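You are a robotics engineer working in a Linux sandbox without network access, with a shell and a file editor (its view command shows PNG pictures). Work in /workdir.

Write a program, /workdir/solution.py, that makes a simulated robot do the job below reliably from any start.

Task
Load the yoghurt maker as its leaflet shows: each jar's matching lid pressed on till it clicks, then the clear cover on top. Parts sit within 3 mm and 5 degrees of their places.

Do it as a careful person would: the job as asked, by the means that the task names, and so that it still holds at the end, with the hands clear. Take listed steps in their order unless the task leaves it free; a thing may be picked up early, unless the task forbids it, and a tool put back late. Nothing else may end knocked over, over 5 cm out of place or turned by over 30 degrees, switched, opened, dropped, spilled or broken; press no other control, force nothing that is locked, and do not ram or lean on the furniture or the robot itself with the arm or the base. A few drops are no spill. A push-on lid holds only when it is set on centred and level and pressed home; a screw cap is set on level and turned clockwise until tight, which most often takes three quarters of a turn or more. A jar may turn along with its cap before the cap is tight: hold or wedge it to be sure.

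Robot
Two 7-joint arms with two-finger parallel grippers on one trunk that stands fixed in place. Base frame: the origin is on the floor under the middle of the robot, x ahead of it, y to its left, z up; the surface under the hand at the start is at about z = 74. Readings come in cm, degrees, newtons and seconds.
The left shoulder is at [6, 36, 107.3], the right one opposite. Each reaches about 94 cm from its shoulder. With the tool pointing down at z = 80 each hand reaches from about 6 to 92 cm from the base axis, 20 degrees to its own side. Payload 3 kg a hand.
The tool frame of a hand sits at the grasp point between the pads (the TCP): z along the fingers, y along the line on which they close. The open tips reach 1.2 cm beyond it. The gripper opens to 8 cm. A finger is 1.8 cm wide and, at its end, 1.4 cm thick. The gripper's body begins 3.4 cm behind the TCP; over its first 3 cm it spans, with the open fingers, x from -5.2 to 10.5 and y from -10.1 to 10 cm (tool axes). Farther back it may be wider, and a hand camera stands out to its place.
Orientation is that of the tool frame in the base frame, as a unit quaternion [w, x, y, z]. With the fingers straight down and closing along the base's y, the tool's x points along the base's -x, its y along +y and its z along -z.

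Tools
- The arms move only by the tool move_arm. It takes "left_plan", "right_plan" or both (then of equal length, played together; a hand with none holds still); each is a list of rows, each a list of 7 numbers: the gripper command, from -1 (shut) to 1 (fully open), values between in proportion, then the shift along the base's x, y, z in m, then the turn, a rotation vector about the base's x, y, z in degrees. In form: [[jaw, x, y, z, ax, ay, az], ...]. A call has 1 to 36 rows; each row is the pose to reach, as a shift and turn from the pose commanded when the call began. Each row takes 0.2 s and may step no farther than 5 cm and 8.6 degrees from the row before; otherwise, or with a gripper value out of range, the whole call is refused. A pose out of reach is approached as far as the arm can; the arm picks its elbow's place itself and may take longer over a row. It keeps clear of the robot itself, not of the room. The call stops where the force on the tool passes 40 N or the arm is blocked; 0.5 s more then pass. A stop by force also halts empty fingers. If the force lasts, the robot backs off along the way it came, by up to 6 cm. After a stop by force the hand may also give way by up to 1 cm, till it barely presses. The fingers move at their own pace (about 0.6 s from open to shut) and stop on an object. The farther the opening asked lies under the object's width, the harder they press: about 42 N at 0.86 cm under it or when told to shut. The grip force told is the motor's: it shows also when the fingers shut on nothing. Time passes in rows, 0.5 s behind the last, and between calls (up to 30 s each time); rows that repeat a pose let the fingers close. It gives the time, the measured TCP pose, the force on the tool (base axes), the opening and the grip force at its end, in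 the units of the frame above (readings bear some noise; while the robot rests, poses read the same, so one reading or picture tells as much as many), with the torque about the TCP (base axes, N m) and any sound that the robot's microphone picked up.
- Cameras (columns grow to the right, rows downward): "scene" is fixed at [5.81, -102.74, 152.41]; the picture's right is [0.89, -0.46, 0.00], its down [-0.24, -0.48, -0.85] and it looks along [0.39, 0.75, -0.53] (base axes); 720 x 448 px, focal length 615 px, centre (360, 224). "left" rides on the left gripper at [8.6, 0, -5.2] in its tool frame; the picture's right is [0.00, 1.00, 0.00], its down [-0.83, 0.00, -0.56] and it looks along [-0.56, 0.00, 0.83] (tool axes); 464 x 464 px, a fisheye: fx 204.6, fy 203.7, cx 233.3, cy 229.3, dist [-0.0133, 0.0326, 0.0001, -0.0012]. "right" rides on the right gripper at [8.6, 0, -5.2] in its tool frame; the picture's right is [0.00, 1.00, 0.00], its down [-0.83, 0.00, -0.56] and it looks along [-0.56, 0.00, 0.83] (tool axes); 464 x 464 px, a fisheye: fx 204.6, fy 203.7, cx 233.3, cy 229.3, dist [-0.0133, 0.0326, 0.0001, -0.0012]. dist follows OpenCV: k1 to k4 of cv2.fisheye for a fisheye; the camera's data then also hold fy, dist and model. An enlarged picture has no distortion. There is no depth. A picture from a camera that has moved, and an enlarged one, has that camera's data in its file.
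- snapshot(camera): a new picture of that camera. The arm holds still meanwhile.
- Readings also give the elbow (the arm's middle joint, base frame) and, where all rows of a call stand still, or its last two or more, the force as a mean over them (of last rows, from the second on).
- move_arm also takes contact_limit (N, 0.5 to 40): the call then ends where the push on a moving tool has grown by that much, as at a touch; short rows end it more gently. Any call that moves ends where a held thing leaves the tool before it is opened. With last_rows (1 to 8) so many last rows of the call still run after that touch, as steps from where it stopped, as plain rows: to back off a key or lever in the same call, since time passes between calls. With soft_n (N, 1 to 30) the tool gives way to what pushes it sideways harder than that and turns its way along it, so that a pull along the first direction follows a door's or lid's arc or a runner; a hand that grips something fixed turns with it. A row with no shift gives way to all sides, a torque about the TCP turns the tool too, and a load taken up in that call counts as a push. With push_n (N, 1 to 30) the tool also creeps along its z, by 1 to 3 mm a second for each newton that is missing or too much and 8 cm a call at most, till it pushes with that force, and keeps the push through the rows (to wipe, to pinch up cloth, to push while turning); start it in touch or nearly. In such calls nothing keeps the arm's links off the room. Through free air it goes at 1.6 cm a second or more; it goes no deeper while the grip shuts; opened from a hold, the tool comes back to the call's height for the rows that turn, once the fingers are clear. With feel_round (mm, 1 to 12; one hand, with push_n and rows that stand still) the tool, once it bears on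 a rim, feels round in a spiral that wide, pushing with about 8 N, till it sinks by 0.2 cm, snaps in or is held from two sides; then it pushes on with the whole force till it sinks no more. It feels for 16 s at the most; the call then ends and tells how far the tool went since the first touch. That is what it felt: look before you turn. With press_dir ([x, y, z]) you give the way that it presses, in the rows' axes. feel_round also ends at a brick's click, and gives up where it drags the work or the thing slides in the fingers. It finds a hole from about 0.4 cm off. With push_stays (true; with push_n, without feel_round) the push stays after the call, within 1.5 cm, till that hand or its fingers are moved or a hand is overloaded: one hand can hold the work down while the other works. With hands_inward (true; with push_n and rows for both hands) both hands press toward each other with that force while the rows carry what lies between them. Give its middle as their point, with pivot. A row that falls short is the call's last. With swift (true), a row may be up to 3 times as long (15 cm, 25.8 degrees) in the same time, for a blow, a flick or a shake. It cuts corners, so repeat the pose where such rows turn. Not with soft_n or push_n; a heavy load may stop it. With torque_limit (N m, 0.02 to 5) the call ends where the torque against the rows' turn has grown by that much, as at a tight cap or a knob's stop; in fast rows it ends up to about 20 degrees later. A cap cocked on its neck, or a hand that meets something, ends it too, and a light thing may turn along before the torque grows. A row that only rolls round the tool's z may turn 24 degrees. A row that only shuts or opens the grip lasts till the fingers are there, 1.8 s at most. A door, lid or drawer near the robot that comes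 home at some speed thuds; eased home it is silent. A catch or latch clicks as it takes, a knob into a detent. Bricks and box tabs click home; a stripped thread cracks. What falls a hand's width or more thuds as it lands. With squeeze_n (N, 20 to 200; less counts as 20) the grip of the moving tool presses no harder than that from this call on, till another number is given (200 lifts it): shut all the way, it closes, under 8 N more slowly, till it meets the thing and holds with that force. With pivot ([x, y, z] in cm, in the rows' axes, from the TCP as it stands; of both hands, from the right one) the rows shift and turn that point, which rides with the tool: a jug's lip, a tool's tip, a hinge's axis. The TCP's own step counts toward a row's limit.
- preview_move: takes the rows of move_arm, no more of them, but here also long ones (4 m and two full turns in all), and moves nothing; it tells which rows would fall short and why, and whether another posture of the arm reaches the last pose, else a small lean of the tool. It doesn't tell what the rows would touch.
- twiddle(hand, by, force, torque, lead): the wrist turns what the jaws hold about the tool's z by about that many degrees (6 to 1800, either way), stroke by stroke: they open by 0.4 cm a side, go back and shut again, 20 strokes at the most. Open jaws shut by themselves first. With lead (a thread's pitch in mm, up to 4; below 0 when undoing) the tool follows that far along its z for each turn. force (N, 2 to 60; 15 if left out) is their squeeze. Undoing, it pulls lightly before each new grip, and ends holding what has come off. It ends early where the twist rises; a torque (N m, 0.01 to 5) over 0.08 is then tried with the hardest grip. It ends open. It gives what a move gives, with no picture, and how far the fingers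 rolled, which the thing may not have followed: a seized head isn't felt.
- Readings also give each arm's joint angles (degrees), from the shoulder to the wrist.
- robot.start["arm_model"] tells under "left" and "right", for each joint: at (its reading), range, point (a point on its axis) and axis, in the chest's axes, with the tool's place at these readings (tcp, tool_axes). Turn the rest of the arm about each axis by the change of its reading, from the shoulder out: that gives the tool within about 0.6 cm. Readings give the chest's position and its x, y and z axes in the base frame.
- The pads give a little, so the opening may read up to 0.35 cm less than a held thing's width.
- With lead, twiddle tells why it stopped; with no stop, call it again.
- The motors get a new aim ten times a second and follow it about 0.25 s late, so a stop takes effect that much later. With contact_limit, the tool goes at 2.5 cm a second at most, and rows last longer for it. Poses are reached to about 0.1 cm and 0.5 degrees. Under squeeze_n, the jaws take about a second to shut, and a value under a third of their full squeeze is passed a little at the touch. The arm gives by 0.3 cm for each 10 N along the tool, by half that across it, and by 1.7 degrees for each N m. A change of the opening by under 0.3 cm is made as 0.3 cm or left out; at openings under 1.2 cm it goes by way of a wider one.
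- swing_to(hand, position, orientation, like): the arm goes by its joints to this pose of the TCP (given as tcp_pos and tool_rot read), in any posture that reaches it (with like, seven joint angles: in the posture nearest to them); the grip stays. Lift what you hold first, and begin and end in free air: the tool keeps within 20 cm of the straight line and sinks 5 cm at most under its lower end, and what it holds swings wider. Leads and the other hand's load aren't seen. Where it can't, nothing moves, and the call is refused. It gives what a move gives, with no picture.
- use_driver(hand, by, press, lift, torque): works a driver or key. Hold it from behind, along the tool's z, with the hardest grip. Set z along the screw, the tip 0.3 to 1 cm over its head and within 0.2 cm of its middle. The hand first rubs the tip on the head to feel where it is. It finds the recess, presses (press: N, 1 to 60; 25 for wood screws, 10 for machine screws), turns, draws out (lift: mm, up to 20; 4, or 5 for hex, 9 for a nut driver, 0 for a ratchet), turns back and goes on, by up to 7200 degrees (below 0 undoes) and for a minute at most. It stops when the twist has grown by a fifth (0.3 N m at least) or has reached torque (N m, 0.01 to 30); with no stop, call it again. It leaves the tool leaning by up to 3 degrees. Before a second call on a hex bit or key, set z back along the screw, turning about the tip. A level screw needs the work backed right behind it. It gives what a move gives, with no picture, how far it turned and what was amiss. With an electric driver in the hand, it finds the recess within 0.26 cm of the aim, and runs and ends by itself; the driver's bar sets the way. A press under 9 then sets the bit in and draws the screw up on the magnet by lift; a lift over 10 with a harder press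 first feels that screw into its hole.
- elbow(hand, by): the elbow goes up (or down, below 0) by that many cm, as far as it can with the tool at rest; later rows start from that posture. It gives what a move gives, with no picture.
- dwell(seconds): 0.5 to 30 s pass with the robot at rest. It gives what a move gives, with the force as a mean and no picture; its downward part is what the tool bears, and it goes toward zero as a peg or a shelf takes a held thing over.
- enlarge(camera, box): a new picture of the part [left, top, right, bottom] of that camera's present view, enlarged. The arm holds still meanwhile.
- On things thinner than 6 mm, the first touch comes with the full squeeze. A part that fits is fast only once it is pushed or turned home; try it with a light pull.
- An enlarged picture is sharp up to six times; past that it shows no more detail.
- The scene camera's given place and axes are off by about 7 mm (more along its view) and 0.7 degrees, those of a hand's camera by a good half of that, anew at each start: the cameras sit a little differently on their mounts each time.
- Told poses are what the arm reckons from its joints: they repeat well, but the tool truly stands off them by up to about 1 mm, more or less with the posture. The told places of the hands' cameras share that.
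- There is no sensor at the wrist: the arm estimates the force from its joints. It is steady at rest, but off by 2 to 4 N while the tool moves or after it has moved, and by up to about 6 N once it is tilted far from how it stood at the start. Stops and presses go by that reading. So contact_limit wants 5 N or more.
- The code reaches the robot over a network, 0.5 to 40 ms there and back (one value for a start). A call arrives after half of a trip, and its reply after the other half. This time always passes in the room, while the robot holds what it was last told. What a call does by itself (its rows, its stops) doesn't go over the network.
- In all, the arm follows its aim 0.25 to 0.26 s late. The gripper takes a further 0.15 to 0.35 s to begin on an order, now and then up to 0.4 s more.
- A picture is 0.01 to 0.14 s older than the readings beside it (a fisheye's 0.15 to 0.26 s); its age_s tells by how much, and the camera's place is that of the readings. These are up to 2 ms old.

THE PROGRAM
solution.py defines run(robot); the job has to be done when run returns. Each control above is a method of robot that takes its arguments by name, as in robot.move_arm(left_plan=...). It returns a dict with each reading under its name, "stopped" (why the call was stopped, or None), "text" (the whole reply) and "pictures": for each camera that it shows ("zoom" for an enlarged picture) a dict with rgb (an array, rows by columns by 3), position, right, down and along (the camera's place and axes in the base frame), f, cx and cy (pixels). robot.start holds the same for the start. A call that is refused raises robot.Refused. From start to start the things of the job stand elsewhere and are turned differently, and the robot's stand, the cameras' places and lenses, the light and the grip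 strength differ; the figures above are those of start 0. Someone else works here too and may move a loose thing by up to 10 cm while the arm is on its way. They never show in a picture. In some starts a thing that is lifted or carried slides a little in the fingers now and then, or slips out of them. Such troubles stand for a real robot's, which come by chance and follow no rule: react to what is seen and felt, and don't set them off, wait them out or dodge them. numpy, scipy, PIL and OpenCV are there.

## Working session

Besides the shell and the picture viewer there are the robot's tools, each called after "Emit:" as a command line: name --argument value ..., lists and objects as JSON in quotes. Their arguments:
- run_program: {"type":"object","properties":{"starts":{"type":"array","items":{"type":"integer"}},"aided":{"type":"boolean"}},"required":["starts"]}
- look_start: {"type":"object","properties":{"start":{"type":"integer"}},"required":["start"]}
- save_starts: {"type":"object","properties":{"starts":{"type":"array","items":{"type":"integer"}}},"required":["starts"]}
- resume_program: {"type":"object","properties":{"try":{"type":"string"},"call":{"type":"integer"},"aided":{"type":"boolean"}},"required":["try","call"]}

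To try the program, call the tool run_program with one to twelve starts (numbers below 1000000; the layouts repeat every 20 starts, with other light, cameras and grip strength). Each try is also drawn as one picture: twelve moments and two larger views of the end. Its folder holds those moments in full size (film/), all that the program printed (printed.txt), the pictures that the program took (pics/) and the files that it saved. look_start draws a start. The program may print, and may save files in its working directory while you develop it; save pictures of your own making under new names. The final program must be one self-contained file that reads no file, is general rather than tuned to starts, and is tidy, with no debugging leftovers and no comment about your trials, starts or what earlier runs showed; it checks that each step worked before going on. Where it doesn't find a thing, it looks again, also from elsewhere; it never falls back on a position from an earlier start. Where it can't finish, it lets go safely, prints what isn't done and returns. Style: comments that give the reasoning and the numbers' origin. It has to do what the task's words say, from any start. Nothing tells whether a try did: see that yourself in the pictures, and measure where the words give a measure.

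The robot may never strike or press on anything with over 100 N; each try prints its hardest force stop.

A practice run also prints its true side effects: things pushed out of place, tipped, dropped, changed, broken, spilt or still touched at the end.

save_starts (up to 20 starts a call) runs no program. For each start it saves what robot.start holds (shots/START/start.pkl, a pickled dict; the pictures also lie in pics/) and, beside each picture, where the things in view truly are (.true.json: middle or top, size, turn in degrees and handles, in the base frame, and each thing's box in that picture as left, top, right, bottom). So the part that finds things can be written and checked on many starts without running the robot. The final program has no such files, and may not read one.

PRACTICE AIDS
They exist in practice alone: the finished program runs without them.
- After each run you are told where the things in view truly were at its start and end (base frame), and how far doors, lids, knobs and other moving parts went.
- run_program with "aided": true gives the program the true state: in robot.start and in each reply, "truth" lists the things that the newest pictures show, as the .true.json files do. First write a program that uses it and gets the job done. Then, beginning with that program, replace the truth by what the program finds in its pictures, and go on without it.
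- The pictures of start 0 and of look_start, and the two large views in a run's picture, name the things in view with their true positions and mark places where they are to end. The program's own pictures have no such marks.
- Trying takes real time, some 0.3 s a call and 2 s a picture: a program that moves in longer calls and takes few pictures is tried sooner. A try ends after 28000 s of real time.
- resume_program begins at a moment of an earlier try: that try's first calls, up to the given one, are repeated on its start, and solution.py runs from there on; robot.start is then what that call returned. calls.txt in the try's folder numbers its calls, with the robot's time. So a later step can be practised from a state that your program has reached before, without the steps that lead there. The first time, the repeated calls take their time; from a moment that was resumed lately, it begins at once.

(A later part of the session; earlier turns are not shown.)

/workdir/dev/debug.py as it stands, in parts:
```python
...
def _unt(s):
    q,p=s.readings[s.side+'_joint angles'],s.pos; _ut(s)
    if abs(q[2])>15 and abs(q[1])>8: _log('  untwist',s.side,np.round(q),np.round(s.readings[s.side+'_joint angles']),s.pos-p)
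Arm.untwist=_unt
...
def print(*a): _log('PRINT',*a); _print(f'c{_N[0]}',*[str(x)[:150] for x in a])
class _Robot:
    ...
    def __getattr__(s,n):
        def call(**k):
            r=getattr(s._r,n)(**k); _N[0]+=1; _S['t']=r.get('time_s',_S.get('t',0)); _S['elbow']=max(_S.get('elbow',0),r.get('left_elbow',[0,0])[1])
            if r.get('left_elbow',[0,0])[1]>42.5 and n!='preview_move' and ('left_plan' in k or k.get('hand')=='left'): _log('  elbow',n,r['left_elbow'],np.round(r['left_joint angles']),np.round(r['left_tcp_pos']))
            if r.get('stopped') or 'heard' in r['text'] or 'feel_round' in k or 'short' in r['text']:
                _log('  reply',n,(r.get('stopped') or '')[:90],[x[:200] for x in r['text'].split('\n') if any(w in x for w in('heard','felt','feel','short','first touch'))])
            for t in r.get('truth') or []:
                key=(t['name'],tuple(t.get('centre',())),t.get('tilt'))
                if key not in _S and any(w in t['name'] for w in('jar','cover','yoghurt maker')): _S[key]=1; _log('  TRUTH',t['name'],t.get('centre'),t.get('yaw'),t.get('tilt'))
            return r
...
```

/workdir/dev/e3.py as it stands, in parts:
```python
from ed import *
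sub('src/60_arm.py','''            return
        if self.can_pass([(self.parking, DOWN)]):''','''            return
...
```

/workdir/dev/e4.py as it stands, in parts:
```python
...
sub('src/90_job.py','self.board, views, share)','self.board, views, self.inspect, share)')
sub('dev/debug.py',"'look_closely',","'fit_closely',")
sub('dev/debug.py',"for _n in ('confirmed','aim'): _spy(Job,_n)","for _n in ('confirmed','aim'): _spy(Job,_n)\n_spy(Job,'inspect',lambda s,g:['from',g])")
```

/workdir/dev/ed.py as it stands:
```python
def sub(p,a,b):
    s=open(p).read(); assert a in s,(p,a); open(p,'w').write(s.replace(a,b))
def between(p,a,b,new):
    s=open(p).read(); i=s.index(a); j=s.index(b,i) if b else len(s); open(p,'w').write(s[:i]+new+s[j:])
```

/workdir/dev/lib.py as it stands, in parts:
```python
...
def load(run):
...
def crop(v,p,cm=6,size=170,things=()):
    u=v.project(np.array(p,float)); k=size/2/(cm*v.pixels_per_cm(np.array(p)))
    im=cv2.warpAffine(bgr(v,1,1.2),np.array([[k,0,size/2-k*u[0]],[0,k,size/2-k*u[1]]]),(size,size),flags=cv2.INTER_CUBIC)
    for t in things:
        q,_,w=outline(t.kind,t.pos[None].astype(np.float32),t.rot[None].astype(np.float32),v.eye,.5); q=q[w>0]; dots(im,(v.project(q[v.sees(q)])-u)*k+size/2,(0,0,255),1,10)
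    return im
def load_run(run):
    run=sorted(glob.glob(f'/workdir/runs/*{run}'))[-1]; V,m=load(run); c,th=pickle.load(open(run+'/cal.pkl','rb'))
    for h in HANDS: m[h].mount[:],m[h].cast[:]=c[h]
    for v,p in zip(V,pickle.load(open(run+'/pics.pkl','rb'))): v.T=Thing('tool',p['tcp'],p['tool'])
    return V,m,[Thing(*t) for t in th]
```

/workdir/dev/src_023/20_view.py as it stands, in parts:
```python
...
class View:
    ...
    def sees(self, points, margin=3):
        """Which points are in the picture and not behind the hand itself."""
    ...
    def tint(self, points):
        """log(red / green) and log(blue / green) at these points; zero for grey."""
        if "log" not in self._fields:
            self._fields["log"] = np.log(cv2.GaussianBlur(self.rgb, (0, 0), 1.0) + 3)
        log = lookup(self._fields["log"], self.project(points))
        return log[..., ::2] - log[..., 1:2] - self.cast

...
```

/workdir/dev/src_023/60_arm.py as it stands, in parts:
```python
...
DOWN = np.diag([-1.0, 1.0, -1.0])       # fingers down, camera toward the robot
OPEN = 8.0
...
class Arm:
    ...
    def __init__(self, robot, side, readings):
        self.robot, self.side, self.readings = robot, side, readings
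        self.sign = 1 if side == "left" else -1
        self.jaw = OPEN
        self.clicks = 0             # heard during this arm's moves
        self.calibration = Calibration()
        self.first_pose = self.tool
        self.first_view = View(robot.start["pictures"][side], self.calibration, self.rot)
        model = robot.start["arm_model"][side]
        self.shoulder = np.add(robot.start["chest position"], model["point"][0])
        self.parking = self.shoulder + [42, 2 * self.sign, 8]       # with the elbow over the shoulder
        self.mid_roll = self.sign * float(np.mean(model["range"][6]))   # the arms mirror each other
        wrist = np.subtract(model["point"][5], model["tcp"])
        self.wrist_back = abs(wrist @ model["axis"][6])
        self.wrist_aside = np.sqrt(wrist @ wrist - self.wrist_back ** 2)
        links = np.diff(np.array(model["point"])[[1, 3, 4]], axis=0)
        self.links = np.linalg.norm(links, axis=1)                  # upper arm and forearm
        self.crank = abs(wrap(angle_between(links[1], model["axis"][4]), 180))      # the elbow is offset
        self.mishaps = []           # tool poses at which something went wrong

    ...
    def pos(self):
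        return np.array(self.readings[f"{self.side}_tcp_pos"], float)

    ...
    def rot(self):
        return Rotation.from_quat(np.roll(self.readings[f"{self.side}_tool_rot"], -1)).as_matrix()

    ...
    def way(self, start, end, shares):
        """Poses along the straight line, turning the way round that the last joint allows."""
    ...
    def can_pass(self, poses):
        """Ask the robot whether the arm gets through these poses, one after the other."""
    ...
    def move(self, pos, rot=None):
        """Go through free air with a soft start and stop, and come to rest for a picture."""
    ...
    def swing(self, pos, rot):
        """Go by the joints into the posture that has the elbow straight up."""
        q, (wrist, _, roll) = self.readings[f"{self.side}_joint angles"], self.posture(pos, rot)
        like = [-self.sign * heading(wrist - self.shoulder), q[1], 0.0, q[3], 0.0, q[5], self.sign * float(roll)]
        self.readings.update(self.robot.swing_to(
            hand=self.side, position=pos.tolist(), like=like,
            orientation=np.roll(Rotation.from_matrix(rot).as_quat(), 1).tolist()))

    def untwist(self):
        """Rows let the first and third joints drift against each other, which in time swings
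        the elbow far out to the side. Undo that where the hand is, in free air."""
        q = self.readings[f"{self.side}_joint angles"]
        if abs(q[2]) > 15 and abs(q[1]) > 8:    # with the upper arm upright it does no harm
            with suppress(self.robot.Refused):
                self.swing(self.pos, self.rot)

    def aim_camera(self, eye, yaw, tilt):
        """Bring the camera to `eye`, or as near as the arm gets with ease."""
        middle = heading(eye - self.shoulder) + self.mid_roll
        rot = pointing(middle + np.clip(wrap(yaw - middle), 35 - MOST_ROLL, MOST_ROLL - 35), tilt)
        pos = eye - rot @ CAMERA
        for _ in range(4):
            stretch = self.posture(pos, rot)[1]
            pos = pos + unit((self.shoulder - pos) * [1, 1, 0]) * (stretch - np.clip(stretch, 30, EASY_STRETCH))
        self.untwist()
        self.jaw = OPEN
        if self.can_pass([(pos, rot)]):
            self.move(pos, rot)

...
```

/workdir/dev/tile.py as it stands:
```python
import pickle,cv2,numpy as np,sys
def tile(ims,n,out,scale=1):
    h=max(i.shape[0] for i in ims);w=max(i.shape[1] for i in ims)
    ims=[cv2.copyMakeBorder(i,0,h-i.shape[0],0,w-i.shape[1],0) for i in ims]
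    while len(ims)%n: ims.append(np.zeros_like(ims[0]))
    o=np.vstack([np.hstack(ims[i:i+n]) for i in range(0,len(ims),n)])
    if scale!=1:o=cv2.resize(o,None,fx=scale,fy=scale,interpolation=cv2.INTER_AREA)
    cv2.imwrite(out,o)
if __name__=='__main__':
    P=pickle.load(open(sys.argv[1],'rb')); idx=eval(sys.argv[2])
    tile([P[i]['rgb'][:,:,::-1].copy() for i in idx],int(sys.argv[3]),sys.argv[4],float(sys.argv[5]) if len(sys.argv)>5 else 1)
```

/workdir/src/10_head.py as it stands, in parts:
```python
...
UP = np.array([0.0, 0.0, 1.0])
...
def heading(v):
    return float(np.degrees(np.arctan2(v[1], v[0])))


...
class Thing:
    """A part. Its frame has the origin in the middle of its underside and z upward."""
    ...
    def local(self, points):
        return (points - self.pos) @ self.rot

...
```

```bash
cd /workdir && for d in runs/022_* runs/023_* runs/024_* runs/025_*; do echo -n "${d#runs/} $(tail -1 $d/log.txt | sed 's/.*elbow//') | "; done; echo; grep -h "blocked" runs/02[2-5]*/printed.txt; grep -h "untwist" runs/02[2-5]*/log.txt | python3 -c "
import sys,re
for l in sys.stdin:
    a=re.findall(r'\[([^\]]*)\]',l); q=[float(x) for x in a[1].split()]
    if abs(q[2])>15: print(l.strip()[:160])
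" | head -40; cat src/50_search.py
```

```text
022_start203  44.11 | 022_start216  42.00 | 022_start217  41.99 | 022_start219  43.89 | 022_start303  43.39 | 022_start307  44.50 | 022_start312  43.89 | 022_start318  40.28 | 023_start219  43.91 | 023_start400  40.62 | 023_start401  42.59 | 023_start402  43.58 | 023_start404  41.78 | 023_start405  45.79 | 023_start406  40.80 | 023_start408  41.90 | 023_start409  45.80 | 023_start410  44.50 | 023_start411  43.42 | 023_start413  44.51 | 024_start500  44.90 | 024_start503  44.20 | 024_start507  44.22 | 024_start508  42.90 | 024_start510  43.51 | 024_start515  42.51 | 024_start516  41.72 | 024_start519  43.99 | 025_start502  43.50 | 025_start504  42.80 | 025_start507  43.09 | 025_start508  41.60 | 025_start510  43.49 | 025_start511  51.41 | 025_start517  45.11 | 025_start519  44.31 | 
c530 Looking again: stopped in row 21 (left hand): the arm was blocked (forearm on something outside); the commanded pose is now the measured one
c494 p126 t922   untwist left [ 12.  26.  18. 126.   1.  -5. -15.] [ 14.  25.  18. 126.  16.  -5. -28.] [ 0.01 -0.01 -0.01]
c530 p121 t736   untwist left [ 52.  38.  27.  94. -21.  53. -43.] [ 52.  38.  27.  94. -21.  53. -43.] [0. 0. 0.]
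c327 p77 t513   untwist left [ 11.  26.  19. 126.   0.  -5. -15.] [ 12.  26.  19. 126.   7.  -5. -20.] [ 0.03  0.03 -0.03]
c282 p67 t442   untwist left [ 92.  19. -71. 142. -20.  22.  88.] [ 60.   8. -40. 140. -44.  29. 104.] [0.   0.01 0.  ]
c309 p73 t487   untwist left [ -4.  35.  32. 114.  -0.   5. -32.] [  1.  34.  28. 114.  12.   5. -41.] [0.02 0.01 0.  ]
c212 p50 t327   untwist left [ 92.  15. -75. 145. -17.  22.  80.] [ 41.   5. -26. 142. -41.  28.  97.] [0.02 0.07 0.02]
c238 p56 t369   untwist left [ -5.  30.  34. 119.  32.   9. -69.] [ -5.  30.  34. 119.  32.   9. -69.] [ 0.01  0.   -0.01]
c321 p76 t482   untwist left [126.  62. -76. 136.  36.  27.  58.] [126.  62. -76. 136.  36.  27.  58.] [ 0.01 -0.01 -0.01]
c479 p120 t797   untwist left [ 11.  26.  19. 126.  -1.  -5. -13.] [ 14.  26.  19. 125.  18.  -5. -29.] [ 0.04 -0.01 -0.03]
c74 p17 t126   untwist right [122.  55. -84. 149.  -2.  20.  90.] [125.  74. -80. 147.  41.  27.  60.] [-0.02 -0.02 -0.02]
c241 p58 t348   untwist left [ 40.  36. -17. 100. -58.  32. 105.] [ 60.  42. -41. 102. -34.  23.  92.] [0.02 0.   0.02]
c373 p88 t534   untwist left [-16.  33.  31. 106.  38.  26. -87.] [-18.  33.  33. 106.  36.  25. -86.] [ 0.01 -0.04  0.03]
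c451 p106 t660   untwist left [ 85.  16. -67. 141. -33.  22.  95.] [ 66.  10. -49. 140. -45.  27. 103.] [0.04 0.01 0.01]
c478 p112 t703   untwist left [ 58.  36. -24. 101. -49.  39. 108.] [ 69.  39. -36. 102. -38.  35. 102.] [ 0.    0.03 -0.04]
c837 p191 t1204   untwist right [ 73.  16. -32. 131. -70.  60. -41.] [ 89.  20. -48. 132. -65.  54. -43.] [-0.02  0.02 -0.02]
c359 p85 t483   untwist left [ 24. -19.  18. 150. -13.  34.  51.] [ 26. -19.  16. 149. -14.  34.  52.] [0.01 0.02 0.  ]
c670 p154 t914   untwist left [ 37.  48.  49.  90. -41.  61. -21.] [ 37.  48.  49.  90. -41.  61. -21.] [0. 0. 0.]
c90 p19 t146   untwist right [127.  51. -70. 124. -20.  16.  94.] [127.  51. -70. 124. -20.  16.  94.] [ 0.    0.01 -0.01]
c508 p120 t747   untwist left [-15.  17.  44. 136.  37.   8. -71.] [-15.  17.  44. 136.  37.   8. -71.] [0. 0. 0.]
c79 p17 t138   untwist left [122.  46. -75. 131. -13.  50. 100.] [122.  48. -76. 131. -11.  50.  98.] [-0.01  0.   -0.01]
c216 p52 t313   untwist left [ -10.   40.   17.   93.   53.   50. -115.] [ -22.   43.   33.   95.   41.   44. -109.] [-0.01  0.04  0.02]
c74 p17 t125   untwist right [122.  54. -84. 150.  -4.  20.  92.] [125.  74. -80. 147.  41.  27.  60.] [-0.02 -0.02 -0.05]
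c523 p122 t816   untwist left [ 29.  37. -16.  96. -12.  23.  40.] [ 29.  37. -16.  96. -12.  23.  40.] [ 0.01  0.   -0.03]
c618 p140 t944   untwist left [ 14.  27.  20. 112. -51.  87. -31.] [ 60.  29. -31. 114. -33.  75. -42.] [ 0.02  0.02 -0.01]
c640 p144 t984   untwist left [ 47.  25. -43. 112.  49.  76.  38.] [ -8.  20.  18. 114.  29.  65.  50.] [0.   0.01 0.01]
c744 p168 t1135   untwist left [ 10.  31.  20. 112.  34.   7. -58.] [  1.  33.  28. 114.  15.   5. -44.] [-0.01 -0.01  0.01]
c902 p200 t1368   untwist right [ 68.  34. -22. 107. -55.  23.  99.] [ 82.  39. -38. 109. -36.  16.  87.] [ 0.02 -0.02  0.03]
c923 p203 t1404   untwist right [ 27.  36.  31. 100. -80.  49. -73.] [ 83.  37. -36. 104. -38.  25. -90.] [-0.07  0.02  0.04]
c1074 p233 t1606   untwist right [ 70.  51. -37.  91. -48.  41. 114.] [ 79.  57. -49.  92. -33.  36. 106.] [-0.02  0.02 -0.02]
c606 p148 t868   untwist left [ 43.  52. -29.  70. -14.  54.  83.] [ 40.  51. -25.  69. -18.  54.  84.] [0.01 0.03 0.  ]
c293 p72 t449   untwist left [-10.  28.  37. 125.  15.   1. -46.] [ -4.  27.  33. 124.  32.   2. -60.] [ 0.05  0.01 -0.02]
c899 p225 t1341   untwist left [118.  47. -77. 147.  16.  21.  77.] [118.  47. -77. 147.  16.  21.  77.] [ 0.   -0.01 -0.01]
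c528 p126 t736   untwist left [ 78.  36. -33. 110. -44.  19.  94.] [ 82.  37. -37. 111. -38.  17.  89.] [-0.08 -0.01  0.05]
c662 p156 t904   untwist left [ 20.  13. -35. 139.  63.  71.  29.] [-44.  12.  30. 140.  54.  61.  35.] [-0.06  0.   -0.04]
c665 p157 t904   untwist left [-44.  12.  30. 140.  54.  61.  35.] [-44.  12.  30. 140.  54.  61.  35.] [0.02 0.01 0.  ]
c946 p221 t1284   untwist right [ 81.  34. -36. 114. -44.  18.  95.] [ 84.  35. -39. 115. -40.  16.  92.] [0.01 0.   0.  ]


# ---------------------------------------------------------------- finding things

def shows(colour, tint):
    """Pink parts have tints from (0.4, 0.1) up, green ones from (-0.15, -0.45) down.
    The wood, at about (0.3, -0.4), and bluish greens are in no class."""
    red, blue = tint[..., 0], tint[..., 1]
    if colour == "white":
        return np.hypot(red, blue) < 0.24
    if colour == "pink":
        return (red > 0.22) & (blue > -0.1)
    if colour == "green":
        return (red < 0.0) & (blue < -0.22) & (blue < red + 0.08)
    return blue - red > 0.3


def coloured(colour, points, views):
    """Which points have that colour in most of the views that see them."""
    seen = np.array([v.sees(points) for v in views])
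    votes = np.array([shows(colour, v.tint(points)) for v in views]) & seen
    return 2 * votes.sum(0) > seen.sum(0)


def learn_casts(maker, views):
    """Take each camera's colour cast from the wells' grey metal floors."""
    floors = np.array([well_floor(maker, well) for well in range(6)])
    for view in views:
        same = [v for v in views if v.cast is view.cast]
        view.cast += np.median(np.vstack([v.tint(floors[v.sees(floors)]) for v in same]), 0)


def search(kind, middles, rots, views, count, blur=0.25):
    """The best few poses, 2.5 cm or more apart, of all these places and turns."""
    if not len(middles):
        return []
    lift = MIDDLE.get(kind, 0.0)
    scores = np.array([match(kind, middles - lift * rot[:, 2], np.tile(rot, (len(middles), 1, 1)), views, blur, 1.0)
                       for rot in rots])
    best, found = scores.max(0), []
    while len(found) < count and best.max() > 0:
        i = best.argmax()
        rot = rots[scores[:, i].argmax()]
        found.append(Thing(kind, middles[i] - lift * rot[:, 2], rot, score=best[i]))
        best[np.linalg.norm(middles - middles[i], axis=1) < 2.5] = 0
    return found


def area(middle, half, step):
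    return middle + grid(np.arange(-half[0], half[0] + 0.01, step), np.arange(-half[1], half[1] + 0.01, step), [0])


def best_of(things, least):
    best = max(filter(None, things), key=lambda t: t.score, default=None)
    return best if best is not None and best.score > least else None


def find_board(maker, views):
    middles = area(maker.pos - [6, 0, BOARD], (14, 16), 2.0)
    rough = search("board", middles, [about_z(a) for a in range(-120, -59, 4)], views, 3, blur=1.0)
    return best_of([refine(t, views, [1.5, 1.5, 0], [0, 0, 3], tries=64) for t in rough], 0.15)


def find_leaflet(maker, views):
    """Look behind the maker, round whatever is blue. The true pose scores 0.7 or more,
    one that is a column of jars off about 0.4."""
    middles = area(maker.pos * [1, 1, 0] + [25, 0, TABLE_Z + DRAWING_Z], (18, 40), 0.7)
    middles = middles[distance(maker, middles) > 2]
    blue = middles[coloured("blue", middles, views)]
    middles = middles[(np.linalg.norm(middles[:, None] - blue, axis=-1) < WELL_PITCH / 2 + 1).any(1)]
    rots = [about_z(a) @ turn([SHEET_SLOPE, 0, 0]) for a in range(-130, -49, 5)]
    rough = search("leaflet", middles, rots, views, 4)
    return best_of([refine(t, views, [0.5, 0.5, 0.2], [1, 1, 3], tries=64) for t in rough], 0.52)


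def read_leaflet(leaflet, views):
    """The colour that belongs in each well, or None. The drawing has the label's wall
    at its lower side, as the leaflet's other pictures show."""
    discs = leaflet.at(np.column_stack([WELLS / 2, np.zeros(6)]))
    has = np.array([coloured(colour, discs, views) for colour in COLOURS])
    return [COLOURS[i] for i in has.argmax(0)] if (has.sum(0) == 1).all() and (has.sum(1) == 2).all() else None


def find_cover(maker, board, views):
    """The glass hardly shows, so look for the blue knob and then for the walls round it:
    first level on the board, then higher up and leaning, as after a fall."""
    ground = on_ground(board.at(area(0 * UP, np.add(BOARD_HALF, 14), 0.5)), board)
    for heights, lean in (([0.0], 0), (np.arange(-0.8, 10, 0.8), 12)):
        middles = np.vstack([ground + (MIDDLE["cover"] + z) * UP for z in heights])
        middles = middles[coloured("blue", middles, views) & (distance(maker, middles) > 4)]
        rots = [turn([x, y, 0]) @ about_z(a) for x, y in np.unique(lean * grid([-1, 0, 1], [-1, 0, 1]), axis=0)
                for a in range(0, 180, 5)]
        knobs = [refine(t, views, [0.3, 0.3, lean / 40], 0, rounds=6, tries=64).middle
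                 for t in search("knob", middles, [np.eye(3)], views, 4)]
        cover = best_of([refine(t, views, [0.2, 0.2, lean / 60], [lean / 2, lean / 2, 3], rounds=14)
                         for t in search("cover", np.array(knobs), rots, views, 2)], USUAL_SCORE["cover"] / 2)
        if cover:
            return cover
    return None


def on_ground(points, board):
    """The points dropped onto the board or the table."""
    over = (np.abs(board.local(points)[..., :2]) < BOARD_HALF).all(-1, keepdims=True)
    return points * [1, 1, 0] + (TABLE_Z + BOARD * over) * UP


def right_side_up(lid, views):
    """A lid's outline is the same from both sides. But its top is shaded softly, within 4 %
    of a cubic surface, while the inner wall makes its mouth depart from one by 7 % or more."""
    disc = area(0 * UP, (2.4, 2.4), 0.2)
    disc = disc[np.linalg.norm(disc, axis=1) < 2.45]
    soft, vote = np.column_stack([disc[:, 0] ** i * disc[:, 1] ** j for i in range(4) for j in range(4 - i)]), 0.0
    for view in views:
        facing = unit(view.eye - lid.middle) @ lid.axis
        face = lid.at(disc + (facing > 0) * LID_H * UP)
        if abs(facing) > 0.2 and view.sees(face).all():
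            log = np.log(lookup(cv2.GaussianBlur(view.rgb.mean(-1), (0, 0), 1.5), view.project(face)) + 10)
            uneven = np.abs(log - soft @ np.linalg.lstsq(soft, log, rcond=None)[0]).mean()
            vote += facing * np.clip(0.06 - uneven, -0.02, 0.05)    # a thing in front makes a top uneven too
    return lid if vote >= 0 else replace(lid, pos=lid.at(LID_H * UP), rot=lid.rot @ OVER)


def hunt(kind, middles, views, board, others):
    """The best pose of a round part that lies any way up near one of these places.

    Many guesses climb at once; the worse ones drop out as the edges get sharper."""
    def rate(middles, rots, blur, spacing):
        axis, rise = rots[..., 2], rots[:, 2, 2:]
        lowest = middles - MIDDLE[kind] * np.sign(rise) * axis - WIDTH[kind] / 2 * unit(UP - rise * axis)
        sunk = np.maximum(-distance(board, lowest), overlap(kind, middles, others))
        return match(kind, middles - MIDDLE[kind] * axis, rots, views, blur, spacing) - 0.6 * np.maximum(sunk - 0.4, 0) ** 2

    if not len(middles):
        return None
    rng = np.random.default_rng(0)
    ways = np.array([about_z(a) @ turn([0, lean, 0]) for lean, step in ((0, 360), (40, 60), (85, 30), (150, 120))
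                     for a in range(0, 360, step)])
    middles, rots = np.repeat(middles, len(ways), 0), np.tile(ways, (len(middles), 1, 1))
    score = rate(middles, rots, 0.45, 1.4)
    for keep, step, rounds in ((600, 0.4, 8), (200, 0.25, 14), (60, 0.15, 24), (16, 0.06, 30)):
        best = np.argsort(-score)[:keep]
        middles, rots, score = middles[best], rots[best], np.full(len(best), -1.0)
        if keep == 60:      # the parts look much the same upside down
            middles, score = np.tile(middles, (2, 1)), np.tile(score, 2)
            rots = np.vstack([rots, rots @ OVER])
        for i in range(rounds):
            jitter = step * (i > 0) * rng.standard_normal((2, len(score), 3))
            new, turned = middles + jitter[0], turn(25 * jitter[1]) @ rots
            trial = rate(new, turned, 0.7 * step, 0.8)
            better = trial > score
            middles[better], rots[better], score[better] = new[better], turned[better], trial[better]
    middle, rot = middles[score.argmax()], rots[score.argmax()]
    if kind == "lid" and rot[2, 2] < 0:     # only a close look tells whether it is upside down
        rot = rot @ OVER
    part = refine(Thing(kind, middle - MIDDLE[kind] * rot[:, 2], rot), views, 0.1, 2, tries=64)
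    return replace(part, score=rate(part.middle[None], part.rot[None], 0, 0.4)[0])


# What a part scores as a rule, and the shares of that from which it is taken for the part
# at once, and after close-ups for want of a better one. Other things seldom reach the latter.
USUAL_SCORE = {"jar": 0.62, "white jar": 0.54, "lid": 0.8, "cover": 0.6}
CLEAR_SHARE, LEAST_SHARE = 0.72, 0.62
# In close-ups the true pose scores 0.5 to 0.75, and a place without the part 0.27 at most.
SEEN, SURE = 0.33, 0.56


def merit(part):
    return part.score / USUAL_SCORE.get(part.name, USUAL_SCORE[part.kind])


def fit_standing(thing, views, shift):
    """Fit only the place on the level, and the cover's yaw."""
    return refine(thing, views, [shift, shift, 0], [0, 0, 5 * shift * (thing.kind == "cover")], rounds=7, tries=64)


def find_parts(missing, known, board, views, inspect, share):
    """Look for jars and lids, given as (kind, colour), where no known thing is.
    `inspect` fits a doubtful guess to new close-ups of it."""
    missing, found = list(missing), []

    def places(kind, colour, middles, tried=()):
        middles = middles[overlap(kind, middles, [*known, *found, *tried]) < 0.6]
        return middles[coloured(colour, middles, views)]

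    def claim(parts, share):
        """One kind can pass for the other at a lower score, so the best matches get their room first."""
        for part in sorted(parts, key=merit, reverse=True):
            if (merit(part) > share and (part.kind, part.colour) in missing
                    and len(places(part.kind, part.colour, part.middle[None]))):
                missing.remove((part.kind, part.colour))
                found.append(part)

    # Most parts stand level on the board or beside it.
    ground = on_ground(board.at(area(0 * UP, np.add(BOARD_HALF, 14), 0.6)), board)
    claim([replace(fit_standing(t, views, 0.3), colour=colour) for kind, colour in sorted(set(missing))
           for t in search(kind, places(kind, colour, ground + MIDDLE[kind] * UP), [np.eye(3)], views, 3)],
          CLEAR_SHARE)

    # The rest is tipped over, or lies on top of the maker, the cover or another part.
    ground = on_ground(board.at(area(0 * UP, np.add(BOARD_HALF, 18), 1.1)), board)
    above = np.vstack([ground + z * UP for z in np.arange(4.2, 12.1, 1.3)])
    above = above[np.min([distance(t, above - 3 * UP) for t in known + found if t.kind != "leaflet"], 0) < 0.5]
    for kind, colour in sorted(set(missing), reverse=True):
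        tried = []
        while (kind, colour) in missing and len(tried) < 4:
            guess = best_of([hunt(kind, places(kind, colour, middles, tried), views, board, known + found + tried)
                             for middles in (ground + (2.9 if kind == "jar" else 1.5) * UP, above)], 0.1)
            if not guess:
                break
            guess.colour = colour
            tried.append(guess if merit(guess) > CLEAR_SHARE else inspect(guess))
            claim(tried, CLEAR_SHARE)
        claim(tried, share)
    return found
```

```bash
cd /workdir && cat > dev/t60.py <<'E'
from lib import *
import re
for d in sorted(glob.glob('runs/0[12]*')):
    if not os.path.exists(d+'/cal.pkl') or not os.path.exists(d+'/log.txt'): continue
    try: c,th=pickle.load(open(d+'/cal.pkl','rb')); B=[Thing(*t) for t in th if t[0]=='board'][0]
    except Exception: continue
    L=open(d+'/log.txt').read(); E=[np.array(eval(x)) for x in re.findall(r'elbow \w+ (\[[^\]]*\])',L)]
    if not E: continue
    q=B.local(np.array(E)); i=q[:,0].argmin()
    print(d[5:],B.pos[:2],round(heading(B.rot[:,0])),'elbow',E[i],'local',q[i][:2],'shoulder',B.local(np.array([6,36,107.]))[:2],'BLOCKED' if 'blocked' in L else '')
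E
python3 dev/t60.py | sort -k13 | tail -50
```

```text
024_start507 [64.94 -3.31] -95 elbow [  0.4   44.22 138.4 ] local [-42.2  -68.14] shoulder [-34.46 -61.9 ] 
024_start508 [65.04 15.7 ] -80 elbow [ 31.41  42.9  126.71] local [-32.45 -28.6 ] shoulder [-29.91 -54.81] 
020_start216 [44.14  5.5 ] -90 elbow [  6.71  59.21 130.29] local [-53.61 -37.58] shoulder [-30.4  -38.23] BLOCKED
023_start413 [51.42  7.23] -89 elbow [  0.28  44.51 138.3 ] local [-38.45 -50.27] shoulder [-29.81 -44.74] 
023_start402 [61.05  4.45] -78 elbow [  0.2   43.58 138.5 ] local [-50.65 -51.66] shoulder [-42.05 -47.51] 
024_start503 [61.89  2.  ] -85 elbow [  0.29  44.2  138.41] local [-46.9 -58.1] shoulder [-38.28 -53.05] 
024_start519 [53.89 10.06] -103 elbow [  0.39  43.99 138.5 ] local [-20.88 -59.81] shoulder [-14.37 -52.53] 
020_start209 [56.59 -9.47] -94 elbow [  0.7   45.49 138.1 ] local [-50.59 -59.88] shoulder [-41.52 -53.88] 
025_start510 [61.26  0.02] -91 elbow [  0.4   43.49 138.6 ] local [-42.88 -61.27] shoulder [-35.44 -55.6 ] 
025_start511 [66.79 -3.15] -93 elbow [  1.98  51.41 135.8 ] local [-51.05 -67.61] shoulder [-35.88 -62.78] BLOCKED
025_start507 [64.92 -3.34] -95 elbow [  0.31  43.09 138.7 ] local [-41.21 -68.06] shoulder [-34.59 -61.83] 
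022_start312 [60.78 -1.16] -102 elbow [  0.27  43.89 138.5 ] local [-31.62 -68.49] shoulder [-25.08 -61.26] 
024_start500 [62.06 -7.5 ] -102 elbow [  0.39  44.9  138.19] local [-38.19 -71.35] shoulder [-30.67 -63.98] 
020_start200 [62.14 -7.45] -102 elbow [  0.61  45.9  138.01] local [-38.98 -71.5 ] shoulder [-30.46 -64.12] 
025_start519 [54.01 10.07] -103 elbow [  0.5   44.31 138.41] local [-21.11 -59.92] shoulder [-14.28 -52.66] 
022_start219 [53.96 10.08] -103 elbow [  0.51  43.89 138.49] local [-20.72 -59.76] shoulder [-14.29 -52.61] 
023_start219 [53.92 10.03] -103 elbow [  0.4   43.91 138.52] local [-20.84 -59.82] shoulder [-14.41 -52.57] 
020_start212 [60.74 -1.18] -102 elbow [  0.3   43.99 138.39] local [-31.63 -68.51] shoulder [-24.99 -61.27] 
020_start217 [63.55 17.99] -79 elbow [  0.49  44.29 138.39] local [-38.34 -56.55] shoulder [-29.12 -52.81] 
025_start517 [63.76 17.95] -79 elbow [  0.3  42.6 138.8] local [-36.72 -57.33] shoulder [-29.13 -53.04] 
025_start504 [66.95 11.53] -82 elbow [ 25.21  42.79 132.81] local [-36.61 -37.14] shoulder [-32.48 -57.09] 
020_start215 [65.97 -3.05] -94 elbow [  0.19  42.9  138.68] local [-40.72 -69.14] shoulder [-34.29 -62.81] 
024_start515 [65.92 -3.04] -94 elbow [  0.19  42.51 138.81] local [-40.56 -68.92] shoulder [-34.5  -62.65] 
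022_start307 [64.96 -3.48] -95 elbow [  0.38  44.5  138.29] local [-42.7  -68.19] shoulder [-34.67 -61.91] 
023_start405 [53.43 -4.22] -96 elbow [  0.6   45.79 137.99] local [-43.83 -58.06] shoulder [-34.7  -51.61] 
024_start510 [61.23  0.09] -91 elbow [  0.4   43.51 138.61] local [-42.81 -61.25] shoulder [-35.36 -55.58] 
023_start410 [61.3   0.04] -91 elbow [  0.5  44.5 138.3] local [-43.85 -61.24] shoulder [-35.41 -55.66] 
020_start210 [61.34 -0.03] -90 elbow [  0.5   44.49 138.39] local [-44.2  -61.08] shoulder [-35.74 -55.53] 
023_start411 [66.91 -3.15] -93 elbow [  0.42  43.42 138.61] local [-43.02 -68.84] shoulder [-35.91 -62.88] 
022_start303 [61.85  2.04] -86 elbow [  0.39  43.39 138.59] local [-45.93 -58.12] shoulder [-38.13 -53.09] 
022_start203 [61.89  2.19] -85 elbow [  0.51  44.11 138.51] local [-46.76 -57.77] shoulder [-38.23 -52.96] 
020_start203 [61.84  2.21] -85 elbow [  0.39  43.91 138.51] local [-46.61 -57.81] shoulder [-38.27 -52.87] 
023_start401 [64.89  5.85] -81 elbow [  0.32  42.59 138.82] local [-46.4  -58.02] shoulder [-39.   -53.44] 
020_start206 [69.51  9.47] -76 elbow [  0.22  42.81 138.69] local [-48.75 -59.46] shoulder [-40.77 -55.45] 
023_start409 [56.58 -9.51] -94 elbow [  0.61  45.8  138.01] local [-51.09 -59.86] shoulder [-41.71 -53.77] 
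025_start502 [61.12  4.46] -78 elbow [  0.19  43.4  138.59] local [-50.59 -51.66] shoulder [-42.16 -47.49] 
```

```bash
cd /workdir && grep -h "elbow\|untwist left" runs/023_start409/log.txt | head -20; echo; grep -h "elbow" runs/023_start402/log.txt | head;  echo; grep -h "elbow" runs/023_start405/log.txt | head; grep -h -B3 -A1 "blocked" runs/020_start216/log.txt | cut -c1-200 | head -12; grep -l blocked runs/*/printed.txt
```

```text
c20 p5 t19   untwist left [ 19. -26. -18. 132.  -9.  73.   5.] [ -2. -25.  -1. 132.  -1.  72.  -2.] [ 0.06  0.   -0.02]
c41 p11 t39   untwist left [ 24.  35.  17.  88. -16.  68. -24.] [ 39.  34.  -1.  88.  -5.  66. -30.] [-0.02 -0.01  0.08]
c49 p13 t50   elbow move_arm [0.61, 45.80, 138.01] [ 37. -31. -33. 132. -17.  75.  12.] [ 48.  38. 115.]
c50 p13 t52   untwist left [ 37. -31. -33. 132. -17.  75.  12.] [ -7. -25.   4. 132.   2.  72.  -4.] [ 0.03 -0.04 -0.02]
c67 p17 t88   untwist left [ 15.  41.  17.  86. -13.  56. -15.] [ 28.  39.   1.  86.  -1.  54. -21.] [-0.01 -0.01 -0.04]
c91 p22 t127   untwist left [ 17. -26. -17. 132.  -8.  73.   4.] [ -3. -25.   0. 132.   0.  73.  -3.] [0.02 0.02 0.01]
c171 p40 t243   untwist left [ 20.  34.  17.  94. -12.  58.   2.] [34. 33.  1. 95. -1. 58. -5.] [ 0.03  0.02 -0.01]
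c445 p100 t622 cpu 32.47 elbow 45.80

c48 p13 t48   elbow move_arm [0.20, 43.58, 138.50] [ 30. -29. -27. 132. -13.  74.   9.] [ 48.  38. 115.]
c460 p105 t664 cpu 71.34 elbow 43.58

c49 p13 t50   elbow move_arm [0.60, 45.79, 137.99] [ 37. -31. -33. 132. -17.  76.  12.] [ 48.  38. 115.]
c441 p101 t613 cpu 34.70 elbow 45.79
c417 p94 t588   reply move_arm stopped in row 19 (left hand): the force on the tool changed by as much as was asked; the  [heard: snap]
c417 p94 t588 press True
c420 p94 t593   elbow move_arm [6.71, 59.21, 130.29] [-105.   52.  125.  132.  -40.   86.   33.] [ 48.  35. 113.]
c420 p94 t593   reply move_arm stopped in row 15 (left hand): the arm was blocked; the commanded pose is now the measured []
c420 p94 t593 PRINT Looking again: stopped in row 15 (left hand): the arm was blocked; the commanded pose is now the measured one
c421 p94 t598   untwist left [-105.   52.  125.  132.  -40.   86.   33.] [  1. -25.   0. 135.   1.  70.  -2.] [ 0.05 -0.05  0.01]
runs/011_start14/printed.txt
runs/015_start3/printed.txt
runs/020_start216/printed.txt
runs/025_start511/printed.txt
```

View /workdir/runs/023_start409/film.png

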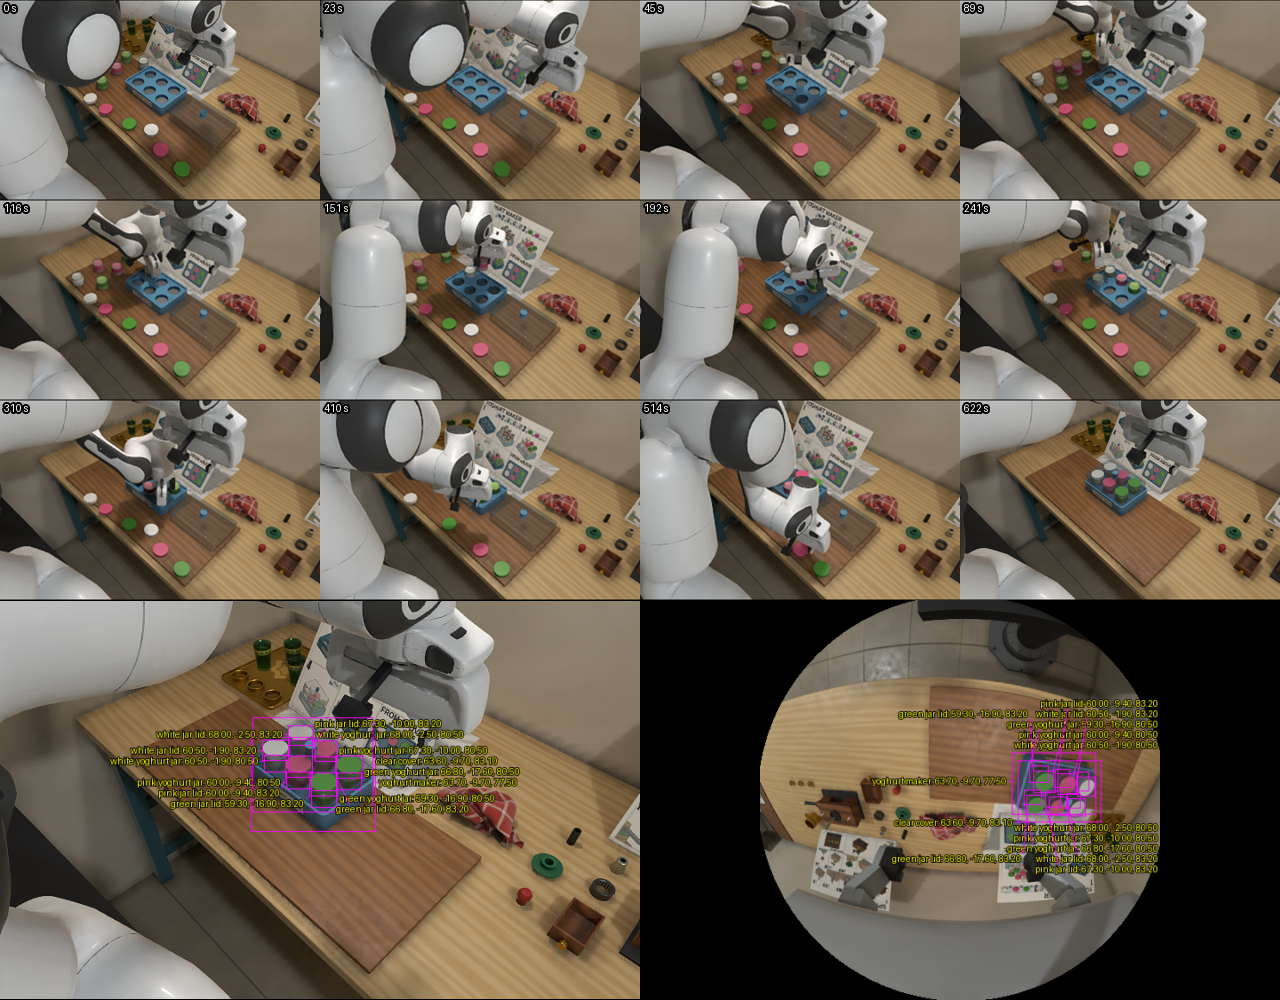

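```bash
cd /workdir && cat > /tmp/e.py <<'E'
import sys; sys.path.insert(0,'dev')
from ed import *
p='src/60_arm.py'
between(p,'    def untwist(self):','    def aim_camera','''    def untwist(self):
        """Rows let the first and third joints drift against each other, which in time swings
        the elbow far out to the side. Undo that where the hand is, in free air."""
        if abs(self.readings[f"{self.side}_joint angles"][2]) > 12:
            with suppress(self.robot.Refused):
                self.swing(self.pos, self.rot)

    def travel(self, pos, rot):
        """Go a long way with an empty hand, if the arm can, untwisting it every 20 cm."""
        self.untwist()
        if not self.can_pass([(pos, rot)]):
            return False
        legs = int(np.linalg.norm(pos - self.pos) / 20) + 1
        for stop in self.way((self.pos, self.rot), (pos, rot), np.arange(1, legs) / legs):
            self.move(*stop)
            self.untwist()
        self.move(pos, rot)
        return True

''')
between(p,'        self.untwist()\n        self.jaw = OPEN',None,'''        self.jaw = OPEN
        self.travel(pos, rot)

    def park(self):
        """Out of the other arm's way."""
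        if np.linalg.norm(self.pos - self.parking) > 2 and not self.travel(self.parking, DOWN):
            self.swing(self.parking, DOWN)
''')
sub('dev/debug.py',"abs(q[2])>15 and abs(q[1])>8","abs(q[2])>12")
sub('dev/debug.py',">42.5 and",">40 and")
E
python3 /tmp/e.py; cat > dev/t61.py <<'E'
from lib import *
V,m,F=load_run('025_start511'); vs=V[146:160]; p=np.array([55.3,-13.1,78.0])
print([ (v.hand,v.fisheye) for v in vs])
for z in (-1.3,0,1.3):
    print(z,[ (v.tint((p+z*UP)[None])[0].round(2).tolist()) if v.sees(p[None])[0] else None for v in vs])
tile([crop(v,p,7,200) for v in vs if v.sees(p[None])[0]],5,'dev/a.png')
E
python3 dev/t61.py; grep "TRUTH white jar lid" runs/025_start511/log.txt | tail -8; cat src/20_view.py
```

```text
[('left', True), ('left', True), ('left', True), ('left', True), ('left', True), ('right', True), ('right', True), ('right', True), ('right', True), ('right', True), ('left', False), ('left', False), ('right', False), ('right', False)]
-1.3 [[0.08, -0.1], [0.15, -0.13], [0.17, -0.1], [0.09, -0.09], [0.06, -0.09], [-0.02, 0.01], [0.03, -0.01], [0.15, -0.1], [0.1, -0.08], [0.04, -0.06], None, None, None, None]
0 [[0.05, -0.06], [0.09, -0.1], [0.1, -0.09], [0.05, -0.06], [0.03, -0.05], [-0.01, 0.01], [0.01, 0.0], [0.14, -0.09], [0.04, -0.03], [0.02, -0.03], None, None, None, None]
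1.3 [[0.02, -0.03], [0.06, -0.07], [0.05, -0.05], [0.02, -0.04], [0.0, -0.03], [-0.01, -0.01], [-0.0, 0.0], [0.08, -0.04], [0.0, -0.0], [0.01, -0.02], None, None, None, None]
c518 p125 t718   TRUTH white jar lid [55.40, -13.60, 89.00] -83.00 88
c521 p126 t719   TRUTH white jar lid [55.10, -13.60, 88.80] -83.00 88
c522 p126 t724   TRUTH white jar lid [55.10, -13.60, 79.50] -83.00 88
c523 p126 t725   TRUTH white jar lid [55.20, -13.60, 79.50] -83.00 88
c524 p126 t729   TRUTH white jar lid [55.20, -13.70, 78.00] -83.00 88
c525 p126 t730   TRUTH white jar lid [55.30, -14.00, 78.00] -91.00 90
c1131 p288 t1614   TRUTH white jar lid [55.30, -13.90, 78.00] -90.00 90
c1133 p288 t1618   TRUTH white jar lid [55.30, -13.10, 78.00] -90.00 90

# ---------------------------------------------------------------- pictures

def lookup(image, uv):
    """Bilinear samples at any array of pixel places; zero outside the picture."""
    flat = np.ascontiguousarray(uv, np.float32).reshape(-1, 2)
    width = 1024                # cv2.remap takes no side longer than 32767
    padded = np.vstack([flat, np.zeros((-len(flat) % width + width, 2), np.float32)])
    out = cv2.remap(image, padded.reshape(-1, width, 2), None, cv2.INTER_LINEAR)
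    return out.reshape(len(padded), -1)[:len(flat)].reshape(uv.shape[:-1] + image.shape[2:])


class Calibration:
    """A camera's errors. All its views share these arrays, so filling them in mends them all."""

    def __init__(self):
        self.mount = np.zeros(6)    # shift and rotation vector, in the camera's own axes
        self.cast = np.zeros(2)     # the tint in which it shows grey


class View:
    """A picture with its camera and, for a hand's camera, the tool's axes and opening."""

    def __init__(self, picture, calibration, tool=None, gap=8.0):
        self.pic, self.tool, self.gap = picture, tool, gap
        self.mount, self.cast = calibration.mount, calibration.cast
        self.rgb = picture["rgb"].astype(np.float32)
        self.fisheye = picture.get("model") == "fisheye"
        self.told_axes = np.array([picture[k] for k in ("right", "down", "along")], float).T
        self._fields = {}

    def camera(self, mount=None):
        mount = self.mount if mount is None else mount
        return (np.asarray(self.pic["position"]) + self.told_axes @ mount[:3],
                self.told_axes @ turn(mount[3:]))

    @property
    def eye(self):
        return self.camera()[0]

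    def project(self, points, mount=None):
        eye, axes = self.camera(mount)
        v = (points - eye.astype(points.dtype)) @ axes.astype(points.dtype)
        x, y, z = v[..., 0], v[..., 1], v[..., 2]
        if self.fisheye:
            r = np.sqrt(x * x + y * y) + 1e-6
            t = np.arctan2(r, z)
            k, t2 = [float(c) for c in self.pic["dist"]], t * t
            s = t * (1 + t2 * (k[0] + t2 * (k[1] + t2 * (k[2] + t2 * k[3])))) / r
        else:
            s = 1 / np.maximum(z, 1e-3)
        f = self.pic["f"]
        return np.stack([self.pic["cx"] + f * s * x,
                         self.pic["cy"] + self.pic.get("fy", f) * s * y], -1)

    def sees(self, points, margin=3):
        """Which points are in the picture and not behind the hand itself."""
        uv = self.project(points)
        size = np.array(self.rgb.shape[1::-1])
        ok = (uv > margin).all(-1) & (uv < size - 1 - margin).all(-1)
        if self.fisheye:        # the lit circle ends at the picture's sides
            ok &= np.linalg.norm(uv - size / 2, axis=-1) < size[0] / 2 - 4 - margin
        if self.tool is not None:
            # Where the ray crosses the fingers' plane: are the body or a finger there?
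            ray = (points - self.eye.astype(points.dtype)) @ self.tool.astype(points.dtype)
            scale = CAMERA[0] / np.maximum(-ray[..., 0], 1e-3)
            y, z = np.abs(ray[..., 1]) * scale - self.gap / 2, ray[..., 2] * scale + CAMERA[2]
            ok &= ~((scale < 1) & ((z < -2.4) | ((z < 1.8) & (y > -0.15) & (y < 2.6))))
        return ok

    def pixels_per_cm(self, point):
        return self.pic["f"] / np.linalg.norm(point - self.eye)

    def blueness(self):
        """Blue against red: 0.3 to 0.4 on the maker, about 0 on grey, less on wood.

        A ratio, so the hand's shadow doesn't change it."""
        if "blue" not in self._fields:
            rgb = cv2.GaussianBlur(self.rgb, (0, 0), 0.8) + 4
            self._fields["blue"] = (rgb[..., 2] - rgb[..., 0]) / (rgb[..., 2] + rgb[..., 0])
        return self._fields["blue"]

    def tint(self, points):
        """log(red / green) and log(blue / green) at these points; zero for grey."""
        if "log" not in self._fields:
            self._fields["log"] = np.log(cv2.GaussianBlur(self.rgb, (0, 0), 1.0) + 3)
        log = lookup(self._fields["log"], self.project(points))
        return log[..., ::2] - log[..., 1:2] - self.cast

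    def edges(self, blur=0):
        """Edge field: strength (0 to about 1) times (cos, sin) of twice the gradient's angle.

        Doubling the angle makes it blind to which side is the brighter one, and
        lets clutter that crosses an outline at random average out to zero."""
        if 0 not in self._fields:
            log = np.log(cv2.GaussianBlur(self.rgb, (0, 0), 0.7 if self.fisheye else 1.2) + 10)
            grey = log.mean(-1, keepdims=True)
            image = grey + 2.5 * (log - grey)       # shadows change grey, not hue
            gx, gy = (cv2.Sobel(image, cv2.CV_32F, i, 1 - i, scale=1 / 8) for i in (1, 0))
            field = np.stack([(gx * gx - gy * gy).mean(-1), 2 * (gx * gy).mean(-1)], -1)
            # Measured against their surroundings, faint edges count like strong ones,
            # down to the grain of about 0.012 per pixel.
            around = cv2.GaussianBlur(np.linalg.norm(field, axis=-1), (0, 0), 2.0)
            self._fields[0] = field / (2 * (around[..., None] + 0.012 ** 2))
        if blur not in self._fields:
            self._fields[blur] = cv2.GaussianBlur(self._fields[0], (0, 0), blur)
        return self._fields[blur]
```

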